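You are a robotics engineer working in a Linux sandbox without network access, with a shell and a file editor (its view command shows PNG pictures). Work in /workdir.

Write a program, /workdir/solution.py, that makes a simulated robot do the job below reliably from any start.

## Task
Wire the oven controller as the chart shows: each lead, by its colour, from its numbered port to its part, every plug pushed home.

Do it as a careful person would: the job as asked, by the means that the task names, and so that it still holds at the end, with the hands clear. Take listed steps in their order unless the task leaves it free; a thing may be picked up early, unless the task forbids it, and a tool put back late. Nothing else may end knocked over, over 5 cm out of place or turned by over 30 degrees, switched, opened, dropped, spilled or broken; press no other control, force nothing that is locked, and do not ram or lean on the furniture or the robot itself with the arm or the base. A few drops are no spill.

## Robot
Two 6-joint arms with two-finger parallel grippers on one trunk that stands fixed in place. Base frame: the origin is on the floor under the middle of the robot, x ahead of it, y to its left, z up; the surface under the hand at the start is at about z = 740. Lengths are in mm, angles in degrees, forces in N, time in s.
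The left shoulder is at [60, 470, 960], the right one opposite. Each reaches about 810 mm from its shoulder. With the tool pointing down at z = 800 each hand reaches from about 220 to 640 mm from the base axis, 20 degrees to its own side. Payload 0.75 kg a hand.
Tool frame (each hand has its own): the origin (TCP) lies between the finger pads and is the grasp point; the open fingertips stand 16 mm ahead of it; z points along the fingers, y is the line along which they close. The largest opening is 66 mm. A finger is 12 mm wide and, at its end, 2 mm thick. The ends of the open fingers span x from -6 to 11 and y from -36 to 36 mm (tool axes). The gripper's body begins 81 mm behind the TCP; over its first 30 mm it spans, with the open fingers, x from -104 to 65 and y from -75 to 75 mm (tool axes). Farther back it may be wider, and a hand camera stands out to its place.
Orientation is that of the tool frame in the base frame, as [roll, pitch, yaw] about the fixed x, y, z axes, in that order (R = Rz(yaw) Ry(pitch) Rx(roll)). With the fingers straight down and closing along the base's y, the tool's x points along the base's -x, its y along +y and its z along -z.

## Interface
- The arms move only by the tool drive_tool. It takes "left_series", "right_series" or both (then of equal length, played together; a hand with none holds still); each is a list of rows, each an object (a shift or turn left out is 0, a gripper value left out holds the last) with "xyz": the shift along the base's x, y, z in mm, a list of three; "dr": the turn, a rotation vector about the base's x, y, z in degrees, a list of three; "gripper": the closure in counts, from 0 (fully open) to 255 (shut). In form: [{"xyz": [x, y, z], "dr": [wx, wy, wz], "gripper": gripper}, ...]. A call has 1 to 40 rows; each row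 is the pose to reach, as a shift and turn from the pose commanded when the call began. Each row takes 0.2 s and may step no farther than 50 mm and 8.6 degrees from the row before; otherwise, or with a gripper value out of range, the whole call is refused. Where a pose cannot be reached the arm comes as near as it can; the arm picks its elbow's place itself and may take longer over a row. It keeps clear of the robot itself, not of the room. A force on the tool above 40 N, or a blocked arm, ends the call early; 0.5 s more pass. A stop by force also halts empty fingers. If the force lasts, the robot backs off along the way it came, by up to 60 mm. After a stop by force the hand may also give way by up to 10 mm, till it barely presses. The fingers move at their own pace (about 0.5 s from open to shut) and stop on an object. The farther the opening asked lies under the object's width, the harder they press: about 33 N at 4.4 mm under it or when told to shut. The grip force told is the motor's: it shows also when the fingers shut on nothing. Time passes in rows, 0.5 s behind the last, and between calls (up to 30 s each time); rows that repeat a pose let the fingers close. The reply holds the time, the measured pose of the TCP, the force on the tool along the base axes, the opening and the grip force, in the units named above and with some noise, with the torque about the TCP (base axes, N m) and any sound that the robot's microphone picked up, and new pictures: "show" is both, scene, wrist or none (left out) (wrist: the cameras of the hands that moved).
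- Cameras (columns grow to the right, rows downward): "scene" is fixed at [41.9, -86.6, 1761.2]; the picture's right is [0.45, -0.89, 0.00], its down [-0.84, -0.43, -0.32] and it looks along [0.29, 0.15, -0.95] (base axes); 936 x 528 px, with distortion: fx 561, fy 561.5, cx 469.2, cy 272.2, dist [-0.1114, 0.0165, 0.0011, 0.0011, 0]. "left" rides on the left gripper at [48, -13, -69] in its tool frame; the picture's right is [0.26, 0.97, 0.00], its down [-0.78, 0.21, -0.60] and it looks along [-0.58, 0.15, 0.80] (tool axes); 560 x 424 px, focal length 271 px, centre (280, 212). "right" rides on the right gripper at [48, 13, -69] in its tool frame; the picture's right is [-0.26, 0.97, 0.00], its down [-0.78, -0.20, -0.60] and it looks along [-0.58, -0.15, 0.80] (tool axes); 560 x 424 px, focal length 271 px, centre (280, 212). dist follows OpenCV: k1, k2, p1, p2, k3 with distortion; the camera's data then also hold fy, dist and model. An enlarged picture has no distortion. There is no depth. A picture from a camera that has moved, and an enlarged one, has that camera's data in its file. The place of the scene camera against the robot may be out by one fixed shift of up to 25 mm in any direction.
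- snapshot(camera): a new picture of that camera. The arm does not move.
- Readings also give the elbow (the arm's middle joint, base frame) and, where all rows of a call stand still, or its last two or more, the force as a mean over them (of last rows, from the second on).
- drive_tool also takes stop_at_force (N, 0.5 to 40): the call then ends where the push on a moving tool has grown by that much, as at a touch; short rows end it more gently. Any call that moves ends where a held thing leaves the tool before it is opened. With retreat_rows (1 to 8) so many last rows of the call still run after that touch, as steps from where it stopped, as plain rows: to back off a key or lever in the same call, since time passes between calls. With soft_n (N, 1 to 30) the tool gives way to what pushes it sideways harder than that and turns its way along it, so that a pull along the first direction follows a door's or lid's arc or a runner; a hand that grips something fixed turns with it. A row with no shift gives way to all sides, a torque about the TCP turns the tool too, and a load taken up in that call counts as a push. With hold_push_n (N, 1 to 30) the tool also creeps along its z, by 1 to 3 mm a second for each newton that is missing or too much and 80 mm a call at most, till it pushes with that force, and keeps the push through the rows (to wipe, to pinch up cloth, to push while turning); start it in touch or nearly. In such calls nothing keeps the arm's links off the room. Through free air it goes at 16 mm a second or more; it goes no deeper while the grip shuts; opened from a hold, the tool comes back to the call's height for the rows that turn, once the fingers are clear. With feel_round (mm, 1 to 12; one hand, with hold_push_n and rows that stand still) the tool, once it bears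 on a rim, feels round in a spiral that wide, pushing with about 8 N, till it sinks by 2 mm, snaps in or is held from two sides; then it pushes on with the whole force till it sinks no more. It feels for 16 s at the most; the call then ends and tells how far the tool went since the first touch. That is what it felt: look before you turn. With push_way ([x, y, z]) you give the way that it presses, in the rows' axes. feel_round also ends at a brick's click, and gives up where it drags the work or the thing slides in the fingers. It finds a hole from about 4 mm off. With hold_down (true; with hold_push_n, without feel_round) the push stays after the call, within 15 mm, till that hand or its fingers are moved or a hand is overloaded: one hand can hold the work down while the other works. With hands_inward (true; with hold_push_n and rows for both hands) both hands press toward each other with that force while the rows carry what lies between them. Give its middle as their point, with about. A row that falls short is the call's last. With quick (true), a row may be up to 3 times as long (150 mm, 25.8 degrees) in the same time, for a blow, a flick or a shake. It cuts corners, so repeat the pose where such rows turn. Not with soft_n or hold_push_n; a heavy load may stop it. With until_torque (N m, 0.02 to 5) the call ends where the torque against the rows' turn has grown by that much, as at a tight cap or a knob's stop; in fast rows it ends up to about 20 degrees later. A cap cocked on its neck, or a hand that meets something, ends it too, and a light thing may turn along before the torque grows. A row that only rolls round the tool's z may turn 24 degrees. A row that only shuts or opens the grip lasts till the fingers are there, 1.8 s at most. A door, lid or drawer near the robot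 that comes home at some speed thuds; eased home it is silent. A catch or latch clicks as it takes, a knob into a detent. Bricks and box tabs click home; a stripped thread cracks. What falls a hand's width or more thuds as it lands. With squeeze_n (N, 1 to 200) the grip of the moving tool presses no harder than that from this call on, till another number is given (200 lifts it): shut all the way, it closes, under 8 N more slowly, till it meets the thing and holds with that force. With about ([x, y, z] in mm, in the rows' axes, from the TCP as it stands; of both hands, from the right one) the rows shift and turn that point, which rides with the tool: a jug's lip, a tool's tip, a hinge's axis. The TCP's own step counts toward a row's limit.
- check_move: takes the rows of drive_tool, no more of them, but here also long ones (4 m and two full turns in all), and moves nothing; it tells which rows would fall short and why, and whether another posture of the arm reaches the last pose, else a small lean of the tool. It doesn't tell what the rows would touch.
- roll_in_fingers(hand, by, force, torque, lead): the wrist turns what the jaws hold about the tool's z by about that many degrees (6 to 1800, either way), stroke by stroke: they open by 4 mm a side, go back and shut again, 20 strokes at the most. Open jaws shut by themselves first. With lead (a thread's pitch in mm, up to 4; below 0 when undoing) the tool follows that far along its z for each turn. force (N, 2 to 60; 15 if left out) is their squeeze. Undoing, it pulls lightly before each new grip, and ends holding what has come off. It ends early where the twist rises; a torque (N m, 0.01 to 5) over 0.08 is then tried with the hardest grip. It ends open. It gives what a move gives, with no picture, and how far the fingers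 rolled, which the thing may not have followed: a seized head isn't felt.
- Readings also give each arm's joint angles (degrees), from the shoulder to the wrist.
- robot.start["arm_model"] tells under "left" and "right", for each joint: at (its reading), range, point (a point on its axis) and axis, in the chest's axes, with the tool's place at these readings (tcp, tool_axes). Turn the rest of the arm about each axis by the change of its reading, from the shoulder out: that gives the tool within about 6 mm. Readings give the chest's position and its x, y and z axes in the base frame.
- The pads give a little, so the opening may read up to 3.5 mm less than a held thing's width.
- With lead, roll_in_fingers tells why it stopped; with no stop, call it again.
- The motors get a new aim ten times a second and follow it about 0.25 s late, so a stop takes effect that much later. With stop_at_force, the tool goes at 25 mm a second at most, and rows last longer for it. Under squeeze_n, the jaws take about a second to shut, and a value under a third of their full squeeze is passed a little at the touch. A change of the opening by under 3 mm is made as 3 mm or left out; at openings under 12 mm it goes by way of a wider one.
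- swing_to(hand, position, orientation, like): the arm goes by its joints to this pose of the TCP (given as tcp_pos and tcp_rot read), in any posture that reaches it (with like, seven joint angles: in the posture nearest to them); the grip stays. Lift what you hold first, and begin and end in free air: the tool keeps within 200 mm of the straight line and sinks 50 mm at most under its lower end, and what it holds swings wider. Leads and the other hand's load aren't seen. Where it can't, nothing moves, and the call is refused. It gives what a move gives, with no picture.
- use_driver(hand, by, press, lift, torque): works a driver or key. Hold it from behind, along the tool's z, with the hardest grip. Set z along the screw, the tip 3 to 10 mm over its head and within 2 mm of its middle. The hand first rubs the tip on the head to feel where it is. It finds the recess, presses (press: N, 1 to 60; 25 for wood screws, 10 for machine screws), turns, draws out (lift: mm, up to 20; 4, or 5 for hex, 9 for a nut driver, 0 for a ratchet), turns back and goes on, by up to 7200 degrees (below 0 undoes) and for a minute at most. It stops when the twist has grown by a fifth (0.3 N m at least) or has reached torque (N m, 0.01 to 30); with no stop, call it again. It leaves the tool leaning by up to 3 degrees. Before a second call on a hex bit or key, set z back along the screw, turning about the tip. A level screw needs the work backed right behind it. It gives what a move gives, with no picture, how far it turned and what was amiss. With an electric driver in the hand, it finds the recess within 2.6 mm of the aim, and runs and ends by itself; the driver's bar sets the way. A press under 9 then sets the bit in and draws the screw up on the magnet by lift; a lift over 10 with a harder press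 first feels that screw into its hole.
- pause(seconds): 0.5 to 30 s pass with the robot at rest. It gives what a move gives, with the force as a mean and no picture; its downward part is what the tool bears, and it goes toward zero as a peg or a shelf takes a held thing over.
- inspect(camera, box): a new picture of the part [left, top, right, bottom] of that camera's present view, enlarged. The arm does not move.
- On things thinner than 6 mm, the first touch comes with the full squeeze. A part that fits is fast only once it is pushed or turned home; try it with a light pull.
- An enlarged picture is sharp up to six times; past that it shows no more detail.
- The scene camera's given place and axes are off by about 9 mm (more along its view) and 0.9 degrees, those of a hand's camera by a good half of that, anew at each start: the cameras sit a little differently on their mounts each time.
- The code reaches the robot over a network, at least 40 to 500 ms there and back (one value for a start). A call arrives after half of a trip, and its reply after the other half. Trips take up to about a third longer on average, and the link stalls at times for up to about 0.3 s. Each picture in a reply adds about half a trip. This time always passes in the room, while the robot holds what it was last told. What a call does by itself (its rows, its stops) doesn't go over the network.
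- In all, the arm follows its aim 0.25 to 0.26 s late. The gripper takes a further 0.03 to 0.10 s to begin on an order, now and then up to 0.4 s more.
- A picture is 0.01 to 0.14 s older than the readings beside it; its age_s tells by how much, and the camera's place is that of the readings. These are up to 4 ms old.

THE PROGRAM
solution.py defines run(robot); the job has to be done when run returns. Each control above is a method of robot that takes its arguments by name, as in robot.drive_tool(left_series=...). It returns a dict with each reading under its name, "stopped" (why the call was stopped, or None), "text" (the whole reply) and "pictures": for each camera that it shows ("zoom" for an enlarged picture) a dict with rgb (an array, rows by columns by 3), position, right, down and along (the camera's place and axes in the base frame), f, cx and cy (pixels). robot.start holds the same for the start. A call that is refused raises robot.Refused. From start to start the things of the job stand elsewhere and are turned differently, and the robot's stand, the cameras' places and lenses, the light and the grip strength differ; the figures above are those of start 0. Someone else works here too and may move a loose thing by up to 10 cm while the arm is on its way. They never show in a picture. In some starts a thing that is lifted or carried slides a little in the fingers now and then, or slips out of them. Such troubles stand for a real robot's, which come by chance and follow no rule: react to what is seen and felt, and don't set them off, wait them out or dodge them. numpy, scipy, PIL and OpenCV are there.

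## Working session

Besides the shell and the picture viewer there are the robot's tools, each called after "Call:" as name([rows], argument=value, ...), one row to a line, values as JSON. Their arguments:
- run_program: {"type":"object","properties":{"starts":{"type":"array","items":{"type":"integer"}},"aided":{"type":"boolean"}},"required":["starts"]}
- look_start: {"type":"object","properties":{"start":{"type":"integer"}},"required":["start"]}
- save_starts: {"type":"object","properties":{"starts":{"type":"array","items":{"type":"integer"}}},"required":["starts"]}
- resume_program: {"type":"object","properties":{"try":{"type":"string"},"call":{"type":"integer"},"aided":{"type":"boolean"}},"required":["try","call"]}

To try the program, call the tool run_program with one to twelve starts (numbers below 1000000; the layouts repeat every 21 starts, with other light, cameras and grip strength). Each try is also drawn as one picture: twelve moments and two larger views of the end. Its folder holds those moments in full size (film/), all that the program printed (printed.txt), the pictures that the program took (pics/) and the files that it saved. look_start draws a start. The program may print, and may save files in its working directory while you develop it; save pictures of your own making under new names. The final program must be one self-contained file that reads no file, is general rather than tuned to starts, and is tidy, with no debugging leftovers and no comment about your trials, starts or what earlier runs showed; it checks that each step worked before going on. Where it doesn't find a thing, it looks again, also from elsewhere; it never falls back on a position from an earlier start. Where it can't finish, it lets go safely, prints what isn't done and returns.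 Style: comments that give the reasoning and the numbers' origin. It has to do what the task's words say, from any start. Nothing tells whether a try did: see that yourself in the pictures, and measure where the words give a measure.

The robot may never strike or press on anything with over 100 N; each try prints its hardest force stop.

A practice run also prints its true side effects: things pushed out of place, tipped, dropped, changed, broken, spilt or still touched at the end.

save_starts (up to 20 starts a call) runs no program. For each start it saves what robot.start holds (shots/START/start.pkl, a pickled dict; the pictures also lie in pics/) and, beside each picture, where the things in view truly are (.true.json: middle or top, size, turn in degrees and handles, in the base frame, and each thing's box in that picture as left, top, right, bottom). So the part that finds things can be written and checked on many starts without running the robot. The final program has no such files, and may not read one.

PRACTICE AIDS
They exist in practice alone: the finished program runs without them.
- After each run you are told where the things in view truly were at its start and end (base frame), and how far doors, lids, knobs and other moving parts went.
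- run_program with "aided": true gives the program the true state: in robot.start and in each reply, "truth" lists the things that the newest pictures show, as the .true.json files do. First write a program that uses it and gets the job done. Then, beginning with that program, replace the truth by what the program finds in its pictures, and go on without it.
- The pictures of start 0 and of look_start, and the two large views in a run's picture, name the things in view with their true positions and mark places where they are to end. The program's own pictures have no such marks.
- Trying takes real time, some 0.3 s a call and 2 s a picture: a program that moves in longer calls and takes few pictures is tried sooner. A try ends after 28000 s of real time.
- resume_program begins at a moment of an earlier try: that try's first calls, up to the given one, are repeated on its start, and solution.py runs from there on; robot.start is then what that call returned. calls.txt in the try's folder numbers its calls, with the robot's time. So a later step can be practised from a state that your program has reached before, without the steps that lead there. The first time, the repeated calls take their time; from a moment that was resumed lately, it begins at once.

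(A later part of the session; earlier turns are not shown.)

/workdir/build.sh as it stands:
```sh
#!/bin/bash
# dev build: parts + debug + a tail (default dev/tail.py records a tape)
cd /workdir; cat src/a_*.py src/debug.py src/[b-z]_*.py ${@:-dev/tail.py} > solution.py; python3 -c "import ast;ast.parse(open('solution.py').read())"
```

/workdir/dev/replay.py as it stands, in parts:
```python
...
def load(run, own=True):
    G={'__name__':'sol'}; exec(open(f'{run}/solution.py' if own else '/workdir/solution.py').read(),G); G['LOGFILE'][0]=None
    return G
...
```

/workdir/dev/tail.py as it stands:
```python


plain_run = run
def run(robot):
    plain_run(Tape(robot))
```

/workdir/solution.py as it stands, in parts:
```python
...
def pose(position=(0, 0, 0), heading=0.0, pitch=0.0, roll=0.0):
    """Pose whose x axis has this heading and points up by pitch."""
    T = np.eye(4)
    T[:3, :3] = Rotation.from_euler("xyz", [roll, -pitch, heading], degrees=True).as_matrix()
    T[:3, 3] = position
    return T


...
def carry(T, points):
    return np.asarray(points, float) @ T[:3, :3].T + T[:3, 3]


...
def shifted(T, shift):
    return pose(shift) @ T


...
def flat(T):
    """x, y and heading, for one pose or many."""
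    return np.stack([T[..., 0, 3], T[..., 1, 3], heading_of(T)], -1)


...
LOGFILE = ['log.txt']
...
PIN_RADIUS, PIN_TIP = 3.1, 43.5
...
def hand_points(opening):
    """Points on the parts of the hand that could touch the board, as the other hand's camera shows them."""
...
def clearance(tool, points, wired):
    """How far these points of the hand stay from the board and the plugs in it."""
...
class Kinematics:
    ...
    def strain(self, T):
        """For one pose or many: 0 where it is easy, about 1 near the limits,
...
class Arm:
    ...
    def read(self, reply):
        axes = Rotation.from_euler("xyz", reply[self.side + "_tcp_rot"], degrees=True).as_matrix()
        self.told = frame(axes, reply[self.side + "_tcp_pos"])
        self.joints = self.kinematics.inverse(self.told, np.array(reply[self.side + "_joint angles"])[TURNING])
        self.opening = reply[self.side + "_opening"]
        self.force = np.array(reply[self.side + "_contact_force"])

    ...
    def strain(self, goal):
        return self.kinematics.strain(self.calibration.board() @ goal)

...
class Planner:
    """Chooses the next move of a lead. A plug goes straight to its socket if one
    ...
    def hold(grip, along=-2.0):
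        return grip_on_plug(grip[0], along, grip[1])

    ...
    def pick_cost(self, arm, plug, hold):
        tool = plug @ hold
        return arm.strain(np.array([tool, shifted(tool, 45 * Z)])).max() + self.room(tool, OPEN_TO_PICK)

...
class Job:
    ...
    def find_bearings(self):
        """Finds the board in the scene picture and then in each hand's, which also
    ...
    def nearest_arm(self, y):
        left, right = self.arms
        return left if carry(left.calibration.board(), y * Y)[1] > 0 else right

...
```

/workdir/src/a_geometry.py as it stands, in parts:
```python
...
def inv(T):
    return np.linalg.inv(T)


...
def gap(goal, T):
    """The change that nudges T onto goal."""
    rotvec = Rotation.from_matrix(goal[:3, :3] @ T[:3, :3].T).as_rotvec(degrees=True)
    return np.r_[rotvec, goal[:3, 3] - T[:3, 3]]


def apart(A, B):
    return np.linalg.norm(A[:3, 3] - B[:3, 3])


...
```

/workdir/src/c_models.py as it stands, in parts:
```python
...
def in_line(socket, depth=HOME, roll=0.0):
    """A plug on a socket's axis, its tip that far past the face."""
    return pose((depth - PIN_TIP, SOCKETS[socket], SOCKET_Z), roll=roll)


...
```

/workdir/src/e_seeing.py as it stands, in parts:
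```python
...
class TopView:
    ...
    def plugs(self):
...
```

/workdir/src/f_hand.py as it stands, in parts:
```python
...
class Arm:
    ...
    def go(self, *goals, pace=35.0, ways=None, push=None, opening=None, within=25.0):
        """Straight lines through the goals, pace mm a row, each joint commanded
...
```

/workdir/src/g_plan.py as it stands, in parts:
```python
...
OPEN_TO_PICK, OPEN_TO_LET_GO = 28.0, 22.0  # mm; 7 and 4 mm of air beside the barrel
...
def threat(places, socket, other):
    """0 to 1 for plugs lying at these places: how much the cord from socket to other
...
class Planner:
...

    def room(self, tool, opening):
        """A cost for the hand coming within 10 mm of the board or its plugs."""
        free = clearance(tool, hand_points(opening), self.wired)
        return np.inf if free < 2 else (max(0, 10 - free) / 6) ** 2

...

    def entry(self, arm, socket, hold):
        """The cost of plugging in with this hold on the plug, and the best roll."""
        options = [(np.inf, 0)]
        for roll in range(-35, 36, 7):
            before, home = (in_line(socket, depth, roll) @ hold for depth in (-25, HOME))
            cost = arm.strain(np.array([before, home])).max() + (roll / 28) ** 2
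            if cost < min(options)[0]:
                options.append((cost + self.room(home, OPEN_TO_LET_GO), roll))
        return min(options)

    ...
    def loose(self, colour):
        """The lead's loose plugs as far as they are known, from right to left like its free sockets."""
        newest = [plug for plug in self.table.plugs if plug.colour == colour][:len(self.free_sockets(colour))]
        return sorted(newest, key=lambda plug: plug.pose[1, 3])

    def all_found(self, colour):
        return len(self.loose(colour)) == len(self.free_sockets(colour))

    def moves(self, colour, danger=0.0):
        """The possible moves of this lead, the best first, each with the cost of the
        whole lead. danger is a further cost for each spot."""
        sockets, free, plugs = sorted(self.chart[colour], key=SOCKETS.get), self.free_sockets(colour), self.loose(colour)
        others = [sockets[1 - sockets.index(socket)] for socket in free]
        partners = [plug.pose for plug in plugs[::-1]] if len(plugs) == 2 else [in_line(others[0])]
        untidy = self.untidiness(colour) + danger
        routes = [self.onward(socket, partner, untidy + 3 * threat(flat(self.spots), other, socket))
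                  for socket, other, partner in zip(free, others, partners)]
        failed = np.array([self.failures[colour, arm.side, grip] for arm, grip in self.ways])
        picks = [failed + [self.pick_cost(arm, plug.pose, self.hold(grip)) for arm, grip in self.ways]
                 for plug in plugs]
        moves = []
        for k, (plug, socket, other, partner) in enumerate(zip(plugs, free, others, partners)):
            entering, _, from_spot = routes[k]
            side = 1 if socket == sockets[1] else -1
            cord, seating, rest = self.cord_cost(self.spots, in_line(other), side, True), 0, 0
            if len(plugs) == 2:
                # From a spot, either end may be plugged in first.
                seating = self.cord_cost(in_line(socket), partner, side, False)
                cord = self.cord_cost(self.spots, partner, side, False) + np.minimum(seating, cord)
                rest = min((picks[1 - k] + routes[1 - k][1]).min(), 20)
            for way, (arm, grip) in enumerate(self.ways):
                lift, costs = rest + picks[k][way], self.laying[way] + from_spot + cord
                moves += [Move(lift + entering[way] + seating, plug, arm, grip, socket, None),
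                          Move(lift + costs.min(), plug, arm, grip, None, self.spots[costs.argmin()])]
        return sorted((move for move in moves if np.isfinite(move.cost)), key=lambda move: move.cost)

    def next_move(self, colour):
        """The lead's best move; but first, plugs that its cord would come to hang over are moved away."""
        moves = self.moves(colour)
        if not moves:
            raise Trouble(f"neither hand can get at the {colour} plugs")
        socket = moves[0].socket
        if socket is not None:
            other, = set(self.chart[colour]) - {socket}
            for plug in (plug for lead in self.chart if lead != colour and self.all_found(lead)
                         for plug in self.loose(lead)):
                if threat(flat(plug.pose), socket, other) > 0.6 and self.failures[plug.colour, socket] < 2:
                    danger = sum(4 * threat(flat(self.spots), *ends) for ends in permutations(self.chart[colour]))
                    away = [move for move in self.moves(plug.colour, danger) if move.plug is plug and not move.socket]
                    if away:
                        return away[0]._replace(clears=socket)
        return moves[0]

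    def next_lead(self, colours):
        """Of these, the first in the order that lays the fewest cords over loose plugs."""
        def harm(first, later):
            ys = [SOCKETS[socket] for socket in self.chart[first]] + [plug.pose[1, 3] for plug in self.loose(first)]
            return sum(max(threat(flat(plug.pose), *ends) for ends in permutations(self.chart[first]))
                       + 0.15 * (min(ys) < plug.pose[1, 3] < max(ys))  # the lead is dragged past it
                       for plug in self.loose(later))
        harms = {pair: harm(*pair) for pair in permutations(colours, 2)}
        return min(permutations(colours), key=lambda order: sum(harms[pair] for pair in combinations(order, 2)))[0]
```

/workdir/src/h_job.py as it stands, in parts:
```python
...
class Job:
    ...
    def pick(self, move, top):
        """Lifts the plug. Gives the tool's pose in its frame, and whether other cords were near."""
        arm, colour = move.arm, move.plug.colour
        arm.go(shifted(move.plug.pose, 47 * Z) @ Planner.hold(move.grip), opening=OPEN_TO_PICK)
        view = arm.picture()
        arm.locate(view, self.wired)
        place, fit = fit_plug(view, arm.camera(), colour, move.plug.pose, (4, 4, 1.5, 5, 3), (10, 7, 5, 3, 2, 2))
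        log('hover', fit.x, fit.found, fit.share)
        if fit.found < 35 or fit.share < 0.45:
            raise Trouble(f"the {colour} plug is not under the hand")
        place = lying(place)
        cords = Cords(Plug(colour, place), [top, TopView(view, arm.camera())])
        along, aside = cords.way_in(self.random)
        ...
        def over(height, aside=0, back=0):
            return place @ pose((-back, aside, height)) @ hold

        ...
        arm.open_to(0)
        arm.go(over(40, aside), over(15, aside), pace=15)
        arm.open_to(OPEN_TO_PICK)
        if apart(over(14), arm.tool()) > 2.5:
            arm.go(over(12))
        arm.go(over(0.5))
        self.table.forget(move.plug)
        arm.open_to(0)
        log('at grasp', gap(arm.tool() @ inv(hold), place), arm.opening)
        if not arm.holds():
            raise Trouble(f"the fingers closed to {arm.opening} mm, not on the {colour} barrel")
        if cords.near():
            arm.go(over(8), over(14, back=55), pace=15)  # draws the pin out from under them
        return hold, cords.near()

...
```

```bash
cd /workdir; cat > dev/t26.py <<'E'
import pickle,time,sys
exec(open('solution.py').read()); LOGFILE[0]=None
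D=pickle.load(open('tmp/startviews.pkl','rb'))
for d in D:
    print(d['n'], ' '.join(f"{c[0]}{flat(P).round().astype(int)}" for c,P in sorted(d['plugs'],key=lambda p:-p[1][1,3])))
E
python3 dev/t26.py
```

```text
0 r[-46 256   0] r[-57 204  -1] w[-95 147   2] w[-95  94  -3] b[-47 -64 -28] b[-79 -98 -33] y[ -90 -174   21] y[ -72 -222   21] g[-122 -290   30] g[ -97 -335   30]
0 r[-46 256   0] r[-57 204  -1] w[-95 147   2] w[-95  94  -3] b[-47 -64 -28] b[-79 -98 -33] y[ -90 -174   21] y[ -72 -222   21] g[-122 -290   30] g[ -97 -335   30]
1 r[-106  259   30] r[-79 218  23] w[-114   81   -9] w[-103   27   -6] b[-88 -69   2] b[ -87 -120    2] y[-119 -190   23] y[ -98 -237   23] g[ -78 -358  -17] g[ -92 -408  -17]
1 r[-106  259   30] r[-79 218  23] w[-114   81   -9] w[-103   27   -6] b[-88 -69   2] b[ -87 -120    2] y[-119 -190   23] y[ -98 -237   23] g[ -78 -358  -17] g[ -92 -408  -17]
2 r[-114  337   24] r[-92 290  24] w[-121  124  -14] w[-132   73  -14] b[-108  -49   11] b[-97 -98   6] y[ -55 -213   -9] y[ -63 -263  -11] g[-101 -349  -30] g[-125 -394  -30]
2 r[-114  337   24] r[-92 290  24] w[-121  124  -14] w[-132   73  -14] b[-108  -49   11] b[-97 -98   6] y[ -55 -213   -9] y[ -63 -263  -11] g[-101 -349  -30] g[-125 -394  -30]
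3 r[-50 371  -8] r[-57 320  -8] w[-80 182  28] w[-51 146  23] b[-98 -22 -16] b[-103  -75  -16] y[ -51 -161  -21] y[ -71 -209  -21] g[ -71 -326  -12] g[ -81 -377  -12]
3 r[-50 371  -8] r[-57 320  -8] w[-80 182  28] w[-51 146  23] b[-98 -22 -16] b[-103  -75  -16] y[ -51 -161  -21] y[ -71 -209  -21] g[ -71 -326  -12] g[ -81 -377  -12]
4 r[-52 279 -34] r[-78 235 -34] w[-85  96 -18] w[-99  47 -18] b[-104  -65   28] b[ -78 -109   29] y[ -81 -201    6] y[ -78 -259    8] g[ -48 -332   12] g[ -41 -384    7]
4 r[-52 279 -34] r[-78 235 -34] w[-85  96 -18] w[-99  47 -18] b[-104  -65   28] b[ -78 -109   29] y[ -81 -201    6] y[ -78 -259    8] g[ -48 -332   12] g[ -41 -384    7]
5 r[-62 279   1] r[-62 227  -1] w[-42 164 -15] w[-57 114 -15] b[-59 -42   1] b[-58 -94   1] y[-114 -168    3] y[-112 -219    5] g[ -76 -266  -17] g[ -90 -311  -24]
5 r[-62 279   1] r[-62 227  -1] w[-42 164 -15] w[-57 114 -15] b[-59 -42   1] b[-58 -94   1] y[-114 -168    3] y[-112 -219    5] g[ -76 -266  -17] g[ -90 -311  -24]
6 r[-74 285 -35] w[-43 143  -4] w[-46  91  -4] b[-116  -13   12] b[-105  -64   11] y[ -92 -133   18] y[ -98 -185    6] g[ -38 -368  -33] g[ -65 -409  -32]
6 r[-74 285 -35] w[-43 143  -4] w[-46  91  -4] b[-116  -13   12] b[-105  -64   11] y[ -92 -133   18] y[ -98 -185    6] g[ -38 -368  -33] g[ -65 -409  -32]
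7 r[-86 296  32] r[-58 252  32] w[-95 147  28] w[-70 101  29] b[-105   44  -31] b[-138    5  -31] y[ -42 -183  -24] y[ -62 -230  -24] g[ -78 -305   10] g[ -68 -356   10]
7 r[-86 296  32] r[-58 252  32] w[-95 147  28] w[-70 101  29] b[-105   44  -31] b[-138    5  -31] y[ -42 -183  -24] y[ -62 -230  -24] g[ -78 -305   10] g[ -68 -356   10]
8 r[-128  305   -7] r[-136  254   -7] w[-51 120 -28] w[-77  74 -28] b[-98   0  20] b[-82 -50  20] y[ -66 -170    7] y[ -60 -219    2] g[ -45 -271  -13] g[ -59 -322  -12]
8 r[-128  305   -7] r[-136  254   -7] w[-51 120 -28] w[-77  74 -28] b[-98   0  20] b[-82 -50  20] y[ -66 -170    7] y[ -60 -219    2] g[ -45 -271  -13] g[ -59 -322  -12]
9 r[-60 329  -3] r[-63 277  -3] w[-114   85  -13] w[-126   36  -14] b[-56 -39 -23] b[-78 -87 -23] y[ -89 -204  -27] y[-114 -250  -27] g[-103 -313  -13] g[-116 -364  -13]
9 r[-60 329  -3] r[-63 277  -3] w[-114   85  -13] w[-126   36  -14] b[-56 -39 -23] b[-78 -87 -23] y[ -89 -204  -27] y[-114 -250  -27] g[-103 -313  -13] g[-116 -364  -13]
10 r[-64 352 -14] r[-76 302 -14] w[-66 186 -21] w[-85 138 -21] b[-77  18  24] b[-57 -31  24] y[-153 -153   36] y[-123 -195   36] g[-153 -316   29] g[-128 -361   29]
10 r[-64 352 -14] r[-76 302 -14] w[-66 186 -21] w[-85 138 -21] b[-77  18  24] b[-57 -31  24] y[-153 -153   36] y[-123 -195   36] g[-153 -316   29] g[-128 -361   29]
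11 r[-77 288  28] r[-52 243  28] w[-63 128 -24] w[-83  81 -20] b[-58 -50 -31] b[-84 -94 -31] y[ -77 -189  -23] y[ -98 -236  -23] g[ -65 -320  -15] g[ -79 -369  -15]
11 r[-77 288  28] r[-52 243  28] w[-63 128 -24] w[-83  81 -20] b[-58 -50 -31] b[-84 -94 -31] y[ -77 -189  -23] y[ -98 -236  -23] g[ -65 -320  -15] g[ -79 -369  -15]
12 r[-134  352    7] r[-127  300    7] w[-88 123  -5] w[-91  72  -5] b[-113  -67   26] b[ -93 -120   27] y[ -55 -202    1] y[ -62 -256    5] g[ -63 -314  -32] g[ -91 -359  -32]
12 r[-134  352    7] r[-127  300    7] w[-88 123  -5] w[-91  72  -5] b[-113  -67   26] b[ -93 -120   27] y[ -55 -202    1] y[ -62 -256    5] g[ -63 -314  -32] g[ -91 -359  -32]
13 r[-118  341   13] r[-105  291   13] w[-50 106 -14] w[-62  55 -14] b[-114  -15   27] b[-90 -61  27] y[-118 -140   35] y[ -88 -182   35] g[-167 -319  -31] g[-195 -360  -36]
13 r[-118  341   13] r[-105  291   13] w[-50 106 -14] w[-62  55 -14] b[-114  -15   27] b[-90 -61  27] y[-118 -140   35] y[ -88 -182   35] g[-167 -319  -31] g[-195 -360  -36]
14 r[-130  252   28] r[-103  205   25] w[-56 156 -14] w[-84  95 -10] b[-127   -2   -6] b[-132  -53   -6] y[-115 -157   19] y[ -99 -205   19] g[ -65 -299  -12] g[ -76 -350  -12]
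14 r[-130  252   28] r[-103  205   25] w[-56 156 -14] w[-84  95 -10] b[-127   -2   -6] b[-132  -53   -6] y[-115 -157   19] y[ -99 -205   19] g[ -65 -299  -12] g[ -76 -350  -12]
15 r[-143  309  -11] r[-153  259  -11] w[-119  115   23] w[-99  66  25] b[-70  12   6] b[-65 -40   6] y[-92 -95  15] y[ -78 -145   15] g[-109 -349   15] g[ -96 -399   15]
15 r[-143  309  -11] r[-153  259  -11] w[-119  115   23] w[-99  66  25] b[-70  12   6] b[-65 -40   6] y[-92 -95  15] y[ -78 -145   15] g[-109 -349   15] g[ -96 -399   15]
16 r[-85 362   7] r[-78 311   7] w[-104   97    8] w[-103   45    3] b[-99 -19 -24] b[-128  -55  -23] y[ -64 -134   34] y[ -36 -177   35] g[ -81 -379   21] g[ -62 -427   21]
16 r[-85 362   7] r[-78 311   7] w[-104   97    8] w[-103   45    3] b[-99 -19 -24] b[-128  -55  -23] y[ -64 -134   34] y[ -36 -177   35] g[ -81 -379   21] g[ -62 -427   21]
17 r[-79 267  22] r[-60 219  22] w[-91 136 -14] w[-106   87  -16] b[-107  -37   31] b[-73 -77  32] y[ -48 -155  -11] y[ -78 -207  -25] g[ -94 -331   29] g[ -69 -377   29]
17 r[-79 267  22] r[-60 219  22] w[-91 136 -14] w[-106   87  -16] b[-107  -37   31] b[-73 -77  32] y[ -48 -155  -11] y[ -78 -207  -25] g[ -94 -331   29] g[ -69 -377   29]
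18 r[-122  330   19] r[-106  281   19] w[-83 183  24] w[-62 136  24] b[-125   31   36] b[-66 -15  29] y[ -89 -126  -29] y[-114 -172  -28] g[-129 -350  -19] g[-147 -399  -19]
18 r[-122  330   19] r[-106  281   19] w[-83 183  24] w[-62 136  24] b[-125   31   36] b[-66 -15  29] y[ -89 -126  -29] y[-114 -172  -28] g[-129 -350  -19] g[-147 -399  -19]
19 r[-172  261   -1] r[-173  211   -1] w[-99  90   4] w[-94  38   5] b[-58 -22  -4] b[-59 -74  -2] y[-161 -149   35] y[-130 -191   35] g[-122 -322  -15] g[-134 -374  -14]
19 r[-172  261   -1] r[-173  211   -1] w[-99  90   4] w[-94  38   5] b[-58 -22  -4] b[-59 -74  -2] y[-161 -149   35] y[-130 -191   35] g[-122 -322  -15] g[-134 -374  -14]
```

```bash
cd /workdir; cat > dev/t27.py <<'E'
import pickle,time,sys
exec(open('solution.py').read()); LOGFILE[0]=None
log=lambda *a:None
class R:
    def __init__(s,n): s.start=pickle.load(open(f'shots/{n}/start.pkl','rb'))
    def snapshot(s,camera): return s.start
D=pickle.load(open('tmp/startviews.pkl','rb'))
for n in map(int,sys.argv[1:]):
    job=Job(R(n)); job.find_bearings()
    pl=Planner(job.arms,job.table,{},job.wired)
    for c,P in [d for d in D if d['n']==n][0]['plugs']:
        costs=np.array([pl.pick_cost(a,P,pl.hold(g)) for a,g in pl.ways])
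        if costs.min()>0.8:
            print(n,c,flat(P).round(),costs.min().round(2))
            for a,g in pl.ways:
                T=P@pl.hold(g)
                if np.isfinite(a.strain(T)) or a is job.nearest_arm(P[1,3]): print('    ',a.side,g,a.strain(np.array([T,shifted(T,45*Z)])).round(2),round(clearance(T,hand_points(28),{}),1))
E
python3 dev/t27.py 4 6 16 0 3 5 8 | head -120
```

```text
4 green [ -48. -332.   12.] inf
     right (0, 0) [0. 0.] -13.8
     right (8, 0) [0. 0.] -13.7
     right (15, 0) [0.14 0.  ] -0.7
     right (20, 0) [ inf 0.13] 11.2
     right (25, 0) [inf inf] 21.0
     right (30, 0) [inf inf] 31.2
     right (0, 180) [inf inf] -10.0
     right (15, 180) [inf inf] -23.9
4 green [ -41. -384.    7.] 1.43
     right (0, 0) [0. 0.] -11.9
     right (8, 0) [0. 0.] -5.7
     right (15, 0) [0.26 0.  ] 3.5
     right (20, 0) [ inf 0.23] 13.4
     right (25, 0) [inf inf] 18.6
     right (30, 0) [inf inf] 25.5
     right (0, 180) [inf inf] -10.1
     right (15, 180) [inf inf] -27.5
```

```bash
cd /workdir; cat > dev/t28.py <<'E'
import pickle,time,sys
exec(open('solution.py').read()); LOGFILE[0]=None
log=lambda *a:None
class R:
    def __init__(s,n): s.start=pickle.load(open(f'shots/{n}/start.pkl','rb'))
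    def snapshot(s,camera): return s.start
for n in map(int,sys.argv[1:]):
    job=Job(R(n)); job.find_bearings()
    pl=Planner(job.arms,job.table,{},job.wired)
    print('board',job.arms[0].calibration.state[1:3].round())
    ys=range(440,-500,-30)
    sets={'plain':[(l,h,0) for l,h in pl.GRIPS],
          'rolled':[(l,h,0) for l,h in pl.GRIPS]+[(l,0,r) for l in (15,22,30) for r in (-13,13)]}
    for hd in (0,35,-35,70,-70,110,-110,180):
      print('heading',hd)
      for x in (-20,-40,-60,-100,-200,-280):
        row=''
        for name,grips in sets.items():
            for y in ys:
                P=pose((x,y,7),hd)
                if carry(P,[PIN_TIP,0,0])[0]>3 or carry(P,[-30,0,0])[0]>0: row+=' ';continue
                c=min(pl.pick_cost(a,P@pose(roll=r),pl.hold((l,h))) for a in job.arms for l,h,r in grips if np.isfinite(a.strain(P@pose(roll=r)@pl.hold((l,h))))) if any(np.isfinite(a.strain(P@pose(roll=r)@pl.hold((l,h)))) for a in job.arms for l,h,r in grips) else np.inf
                row+='#' if not np.isfinite(c) else '.' if c<0.5 else str(min(9,int(c+0.5)))
            row+=' | '
        print(f'{x:5d}',row)
E
python3 dev/t28.py 4 16
```

```text
board [497.  13.]
heading 0
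  -20                                  |                                  | 
  -40                                  |                                  | 
  -60 .............................1.. | ................................ | 
 -100 ................................ | ................................ | 
 -200 ................................ | ................................ | 
 -280 ##1.........................#### | ##1.........................#### | 
heading 35
  -20                                  |                                  | 
  -40 .............1...........##.11.. | ..........................1..... | 
  -60 ................................ | ................................ | 
 -100 ................................ | ................................ | 
 -200 ................................ | ................................ | 
 -280 ##1.........................#### | #...........................#### | 
heading -35
  -20                                  |                                  | 
  -40 .......1#........1.............. | ................................ | 
  -60 ................................ | ................................ | 
 -100 ................................ | ................................ | 
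 -200 ................................ | ................................ | 
 -280 ##1.........................#### | ##1...........................## | 
heading 70
  -20 ..###########################11. | ..1###2############1######2##11. | 
  -40 ...1.11#1#############1#####.... | ..........1#32221.......1##..... | 
  -60 ..........#######.1...1..1...... | ...........#1............1...... | 
 -100 ................................ | ................................ | 
 -200 ................................ | ................................ | 
 -280 #...........................#### | .............................#.. | 
heading -70
  -20 ..1############################. | ..1####1###1###########1######1. | 
  -40 .....111#1###########1##1##1##.. | .............112223##........... | 
  -60 ........1..1.#######1...1....... | ..................111........... | 
 -100 ................................ | ................................ | 
 -200 ................................ | ................................ | 
 -280 ##1............................# | ................................ | 
heading 110
  -20 ..2############################. | ..2###########################2. | 
  -40 ...11########################... | ...11#######################1... | 
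  -60 .........1.1########....1....... | .........1.1######.............. | 
 -100 ................................ | ................................ | 
 -200 ................................ | ................................ | 
 -280 .11...........................## | .11............................. | 
heading -110
  -20 ..############################2. | ..2###########################2. | 
  -40 ...11########################1.. | .....########################1.. | 
  -60 ........1.########1...1..1...... | ............######1...1..1...... | 
 -100 ................................ | ................................ | 
 -200 ................................ | ................................ | 
 -280 ............................#### | ............................###. | 
heading 180
  -20                                  |                                  | 
  -40 .......###2...111.......###222.. | .......###2...111.......###222.. | 
  -60 .......1111....11.......111.11.. | .......1111....11.......111.11.. | 
 -100 ................................ | ................................ | 
 -200 ................................ | ................................ | 
 -280 #11.........................#### | #11.........................#### | 
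board [544. 119.]
heading 0
  -20                                  |                                  | 
  -40                                  |                                  | 
  -60 ..................11............ | ................................ | 
 -100 ................................ | ................................ | 
 -200 ................................ | ................................ | 
 -280 ................................ | ................................ | 
heading 35
  -20                                  |                                  | 
  -40 ...............1111............. | .................11............. | 
  -60 ................11.............. | ................................ | 
 -100 ................................ | ................................ | 
 -200 ................................ | ................................ | 
 -280 ................................ | ................................ | 
heading -35
  -20                                  |                                  | 
  -40 ........1..........1111......... | ...................11........... | 
  -60 ....................11.......... | ....................1........... | 
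 -100 ................................ | ................................ | 
 -200 ................................ | ................................ | 
 -280 ................................ | ................................ | 
heading 70
  -20 ..###########################11. | ..1###2############2######2##11. | 
  -40 ...1.11#1#############2#####.... | ..........11122##11............. | 
  -60 ..........#######1111.1..1...... | ................11.............. | 
 -100 ................................ | ................................ | 
 -200 ................................ | ................................ | 
 -280 ................................ | ................................ | 
heading -70
  -20 ..1############################. | ..1####1###1###########2######1. | 
  -40 .....111#1##############2##1##.. | .............21112222#1......... | 
  -60 ........1..1.#######3#1.1....... | ....................111......... | 
 -100 ................................ | ................................ | 
 -200 ................................ | ................................ | 
 -280 ................................ | ................................ | 
heading 110
  -20 ..2############################. | ..2###########################2. | 
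  -40 ...112#######################... | ...112######################1... | 
  -60 .........1.1##########1.1....... | .........1.1######21............ | 
 -100 ...................1............ | ................................ | 
 -200 ................................ | ................................ | 
 -280 ................................ | ................................ | 
heading -110
  -20 ..############################2. | ..############################2. | 
  -40 ...11########################1.. | ...1.########################1.. | 
  -60 ........1.#########2111111...... | ............#######2111111...... | 
 -100 ..................11............ | ................................ | 
 -200 ................................ | ................................ | 
 -280 ................................ | ................................ | 
heading 180
  -20                                  |                                  | 
  -40 .......###2.....11###1..###111.. | .......###2.....11###1..###111.. | 
  -60 .......1111......1##1...111..... | .......1111......1##1...111..... | 
 -100 ..................11............ | ..................11............ | 
 -200 ................................ | ................................ | 
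 -280 ................................ | ................................ | 
```

```bash
cd /workdir; python3 - <<'E'
import re
p='src/g_plan.py'; s=open(p).read()
old=s[s.index('    def room(self, tool, opening):'):s.index('    def entry(self, arm, socket, hold):')]
new='''    def room(self, tool, opening, also=()):
        """A cost for the hand coming within 10 mm of the board or its plugs, those in also included."""
        free = clearance(tool, hand_points(opening), [*self.wired, *also])
        return np.inf if free < 2 else (max(0, 10 - free) / 6) ** 2

    def lift(self, arm, plug, hold, also=()):
        """The cost of picking up with this hold on the plug, and the best roll. A roll
        takes the wrist off straight, but one fingertip then slides on the table."""
        options = [(np.inf, 0)]
        for roll in (0, -12, 12):
            tool = plug @ pose(roll=roll) @ hold
            cost = arm.strain(np.array([tool, shifted(tool, 45 * Z)])).max() + (roll / 12) ** 2
            if cost < min(options)[0]:
                options.append((cost + self.room(tool, OPEN_TO_PICK, also), roll))
        return min(options)

    def blocks(self, socket, plug):
        """Whether a plug in this socket would keep the hands from this loose one."""
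        if apart(plug.pose, in_line(socket)) > 120:
            return False
        now, then = (min(self.lift(arm, plug.pose, self.hold(grip), also)[0] for arm, grip in self.ways)
                     for also in ((), [socket]))
        return then > now + 1.5

'''
s=s.replace(old,new)
s=s.replace("picks = [failed + [self.pick_cost(arm, plug.pose, self.hold(grip)) for arm, grip in self.ways]","picks = [failed + [self.lift(arm, plug.pose, self.hold(grip))[0] for arm, grip in self.ways]")
s=s.replace('''                rest = min((picks[1 - k] + routes[1 - k][1]).min(), 20)
''','''                rest = min((picks[1 - k] + routes[1 - k][1]).min(), 20)
                seating += self.EXTRA_MOVE * self.blocks(socket, plugs[1 - k])
            cord += np.linalg.norm((self.spots - plug.pose)[:, :3, 3], axis=1) / 300  # a long drag stirs other leads
''')
old=s[s.index('        socket = moves[0].socket'):s.index('    def next_lead')]
new='''        socket = moves[0].socket
        if socket is not None:
            other, = set(self.chart[colour]) - {socket}
            for plug in (plug for lead in self.chart if self.all_found(lead) for plug in self.loose(lead)):
                covered = plug.colour != colour and threat(flat(plug.pose), socket, other) > 0.6
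                if (plug is not moves[0].plug and self.failures[plug.colour, socket] < 2
                        and (covered or self.blocks(socket, plug))):
                    danger = sum(4 * threat(flat(self.spots), *ends) for ends in permutations(self.chart[colour]))
                    away = [move for move in self.moves(plug.colour, danger) if move.plug is plug and not move.socket]
                    if away:
                        return away[0]._replace(clears=socket)
        return moves[0]

'''
s=s.replace(old,new)
s=s.replace("The lead's best move; but first, plugs that its cord would come to hang over are moved away.","The lead's best move; but first, plugs that it would shut in or hang its cord over are moved away.")
open(p,'w').write(s)

p='src/h_job.py'; s=open(p).read()
s=s.replace('''        arm.go(shifted(move.plug.pose, 47 * Z) @ Planner.hold(move.grip), opening=OPEN_TO_PICK)
''','''        rolled = pose(roll=self.planner.lift(arm, move.plug.pose, Planner.hold(move.grip))[1])
        arm.go(shifted(move.plug.pose, 47 * Z) @ rolled @ Planner.hold(move.grip), opening=OPEN_TO_PICK)
''')
s=s.replace("return place @ pose((-back, aside, height)) @ hold","return place @ pose((-back, aside, height)) @ rolled @ hold")
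s=s.replace("gap(arm.tool() @ inv(hold), place)","gap(arm.tool() @ inv(hold), place @ rolled)")
open(p,'w').write(s)
E
./build.sh; time python3 dev/t20.py $(seq 0 19) 2>&1 | cut -c1-420
```

```text
0 board [493.  15.] 10: | y-174R15>(-200,-4,0) *b-64L30>(-200,188,0) y-222R20>4 y-4L25>SONDA | b188L25>1 b-98R25>GAS | g-290R8>(-200,44,0) g-335R25>2 g44L25>FONTE | w94L30>(-200,-116,-25) w147L30>5 w-116R20>ALARME | r204L25>(-184,-20,0) r256L30>3 r-20R25>FAISCA 15 moves 2
1 board [541. 123.] 10: | y-190R30>(-200,-20,0) y-237R25>4 y-20L20>SONDA | b-120R30>GAS b-69L25>1 | w27L30>(-200,-132,0) w81L30>5 w-132R25>ALARME | r218L20>(-200,-84,25) r259L25>3 r-84R25>FAISCA | g-358R30>(-184,-116,0) g-408R15>(-200,-180,-25) g-116L30>(-200,76,0) g-180L30>2 g76L20>FONTE 16 moves 2
2 board [543.  20.] 10: | b-98R25>GAS b-49L30>1 | w73L30>(-200,-116,-25) w124L30>5 *g-349R30>(-200,60,25) w-116R20>ALARME | y-213R30>(-200,-4,0) y-263R30>4 y-4L25>SONDA | r290L30>(-200,-36,0) r337L30>3 r-36R25>FAISCA | g-394R30>(-200,-36,0) g-36L30>2 g60L25>FONTE 15 moves 2
3 board [495.  21.] 10: | *y-209R8>(-120,-260,0) b-75R25>GAS b-22L25>1 | g-326R30>(-184,44,0) g-377R25>2 *r320L8>(-184,-20,25) g44L25>FONTE | w146L30>(-200,-116,-25) w182L30>5 w-116R20>ALARME | y-161R30>(-200,28,25) y-260R30>4 y28L25>SONDA | r371L25>3 r-20R25>FAISCA 15 moves 2
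4 board [497.  13.] 10: | w47L30>(-200,-116,-25) *b-109R8>(-200,-180,0) w96L30>5 *g-384R20>(-120,12,0) w-116R20>ALARME | g-332R30>2 g12L25>FONTE | y-201R30>(-200,-4,0) y-259R30>4 y-4L25>SONDA | b-180R25>GAS b-65L25>1 | r235L8>(-184,-20,25) r279L15>3 r-20R25>FAISCA 15 moves 2
5 board [495.  23.] 10: | *y-168R30>(-200,12,0) b-94R25>GAS b-42L30>1 | w114L30>(-184,-116,-25) w164L25>5 w-116R20>ALARME | y-219R30>4 y12L25>SONDA | g-266R30>(-184,44,0) g-311R30>2 g44L25>FONTE | r227L15>(-184,-20,25) r279L30>3 r-20R25>FAISCA 14 moves 2
6 board [494.  19.] 9: | *y-185R0>(-136,-244,0) b-64R25>GAS *w91L30>(-200,-116,0) b-13L25>1 | y-133R25>(-200,-4,0) y-244R30>4 y-4L25>SONDA | r285L8>(-200,-36,0) r-36R25>FAISCA neither hand can get at the red plugs
9 moves 1
7 board [486.  17.] 10: | w101L30>(-200,-116,-25) w147L30>5 w-116R20>ALARME | y-183R8>(-200,-20,-25) *b5L25>(-200,-84,0) y-230R30>4 y-20L25>SONDA | b-84R25>GAS b44L25>1 | r252L30>(-200,-36,0) r296L30>3 *g-305R8>(-184,28,0) r-36R25>FAISCA | g-356R25>2 g28L25>FONTE 15 moves 2
8 board [538.  23.] 10: | w74L25>(-200,-116,0) w120L25>5 w-116R20>ALARME | b-50R30>GAS b-0L30>1 | y-170R30>(-200,-4,0) y-219R30>4 y-4L25>SONDA | r254L8>(-200,-20,25) r305L30>3 r-20R25>FAISCA | g-271R30>(-200,76,25) g-322R20>(-200,-36,0) g-36L30>2 g76L25>FONTE 15 moves 2
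9 board [543. 127.] 10: | w36L20>(-200,-116,0) *b-87L30>(-200,-164,0) w85L20>5 *g-364R30>(-136,12,25) w-116R25>ALARME | g-313R30>(-200,-116,0) g-116L25>2 g12L20>FONTE | *y-204R30>(-200,-4,25) b-164R30>GAS b-39L25>1 | y-250R30>(-184,-132,0) y-132L30>4 y-4L20>SONDA | r329L15>3 r277L8>(-200,-68,25) r-68R30>FAISCA 17 moves 2
10 board [538.  76.] 10: | b-31R30>GAS b18L25>1 | y-153R20>(-200,-4,0) y-195R20>4 *w186L15>(-136,236,25) y-4L25>SONDA | r302L8>(-200,-36,25) r352L30>3 r-36R25>FAISCA | g-316R8>(-200,-84,0) g-361R0>(-200,-148,-25) g-84L30>(-200,76,0) g-148L30>2 g76L20>FONTE | w138L15>(-200,-100,0) w236L30>5 w-100R25>ALARME 17 moves 2
11 board [496.  22.] 10: | y-189R30>(-200,-4,0) *b-50L30>(-200,188,0) y-236R30>4 y-4L25>SONDA | w81L30>(-200,-116,-25) *b-94R30>(-200,-52,0) w128L20>5 *g-369R30>(-120,12,0) w-116R20>ALARME | g-320R30>2 *r288L0>(-120,364,25) g12L25>FONTE | b188L25>1 b-52R25>GAS | r243L30>(-200,-36,0) r364L30>3 r-36R25>FAISCA 17 moves 3
12 board [498.  15.] 10: | w72L30>(-200,-148,-25) *b-120R20>(-200,-340,-25) w123L30>5 *g-359R30>(-120,12,0) w-148R20>ALARME | g-314R30>2 *r300L8>(-200,-36,0) g12L25>FONTE | y-202R30>(-200,12,0) y-256R30>4 y12L25>SONDA | b-340R25>GAS b-67L25>1 | r352L30>3 r-36R25>FAISCA 15 moves 2
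13 board [546. 118.] 10: | y-140L20>SONDA *b-15L30>(-200,12,0) y-182R25>4 | w55L25>(-200,-132,0) w106L25>5 w-132R25>ALARME | b-61R30>GAS b12L25>1 | r341L25>3 r291L8>(-200,-68,25) r-68R30>FAISCA | g-319R30>(-200,-116,0) g-360R8>(-200,-180,-25) g-116L30>(-200,76,0) g-180L30>2 g76L20>FONTE 16 moves 2
14 board [544.  22.] 10: | y-157R25>(-200,44,25) *b-2L30>(-200,140,0) y-205R20>4 y44L25>SONDA | w95L30>(-200,-116,-25) w156L25>(-184,-4,0) w-4R30>5 w-116R20>ALARME | b140L25>1 b-53R25>GAS | g-299R30>(-200,44,0) g-350R30>2 *r252L0>(-200,300,25) g44L25>FONTE | r205L8>(-200,-20,25) r300L30>3 r-20R25>FAISCA 17 moves 2
15 board [544.  72.] 10: | w66L30>(-200,-132,-25) *y-95R30>(-200,-4,0) w115L30>5 *g-399R15>(-184,44,0) *g-349R8>(-200,-68,0) w-132R25>ALARME | b-40R30>GAS b12L25>1 | r259L8>(-200,-116,0) r309L20>3 r-116R25>FAISCA | g-68L30>2 g44L20>FONTE | y-145R25>4 y-4L25>SONDA 15 moves 2
16 board [544. 119.] 10: | w45L30>(-200,-132,0) w97L30>5 *g-379R15>(-200,-84,0) w-132R25>ALARME | *y-177R30>(-200,-196,-25) b-55L30>GAS b-19L25>1 | y-134R30>(-200,-4,25) y-196L30>4 y-4L20>SONDA | r362L20>3 r311L8>(-200,-132,0) r-132R25>FAISCA | g-427R15>(-200,-132,0) g-84L15>(-200,76,0) g-132L25>2 g76L20>FONTE 17 moves 2
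17 board [498.  20.] 10: | *y-207R8>(-120,-260,0) b-77R25>GAS b-37L25>1 | w87L30>(-200,-116,-25) w136L30>5 *g-377R8>(-120,-4,-25) w-116R20>ALARME | g-331R25>2 g-4L25>FONTE | y-155R30>(-200,-4,0) y-260R30>4 y-4L25>SONDA | r219L30>(-200,-36,0) r267L30>3 r-36R20>FAISCA 15 moves 2
18 board [543.  76.] 10: | *w183L8>(-200,188,0) y-126L30>SONDA y-172R30>4 | b-15R30>GAS b31L25>1 | r281L15>(-200,-36,25) r330L25>3 r-36R25>FAISCA | g-350R30>(-200,-84,0) g-399R0>(-200,-148,-25) g-84L30>(-200,76,0) g-148L30>2 g76L20>FONTE | w136L30>(-200,-116,0) w188L30>5 w-116R25>ALARME 16 moves 2
19 board [549. 119.] 10: | b-74R30>GAS b-22L25>1 | y-149L20>SONDA y-191R30>4 | w38L30>(-200,-132,0) w90L30>5 *g-374R30>(-120,-4,25) w-132R25>ALARME | g-322R30>(-200,-132,0) g-132L25>2 g-4L20>FONTE | r211L0>(-200,-52,55) r261L25>3 r-52R30>FAISCA 14 moves 2
real	1m15.580s
user	1m11.923s
sys	0m6.056s
```

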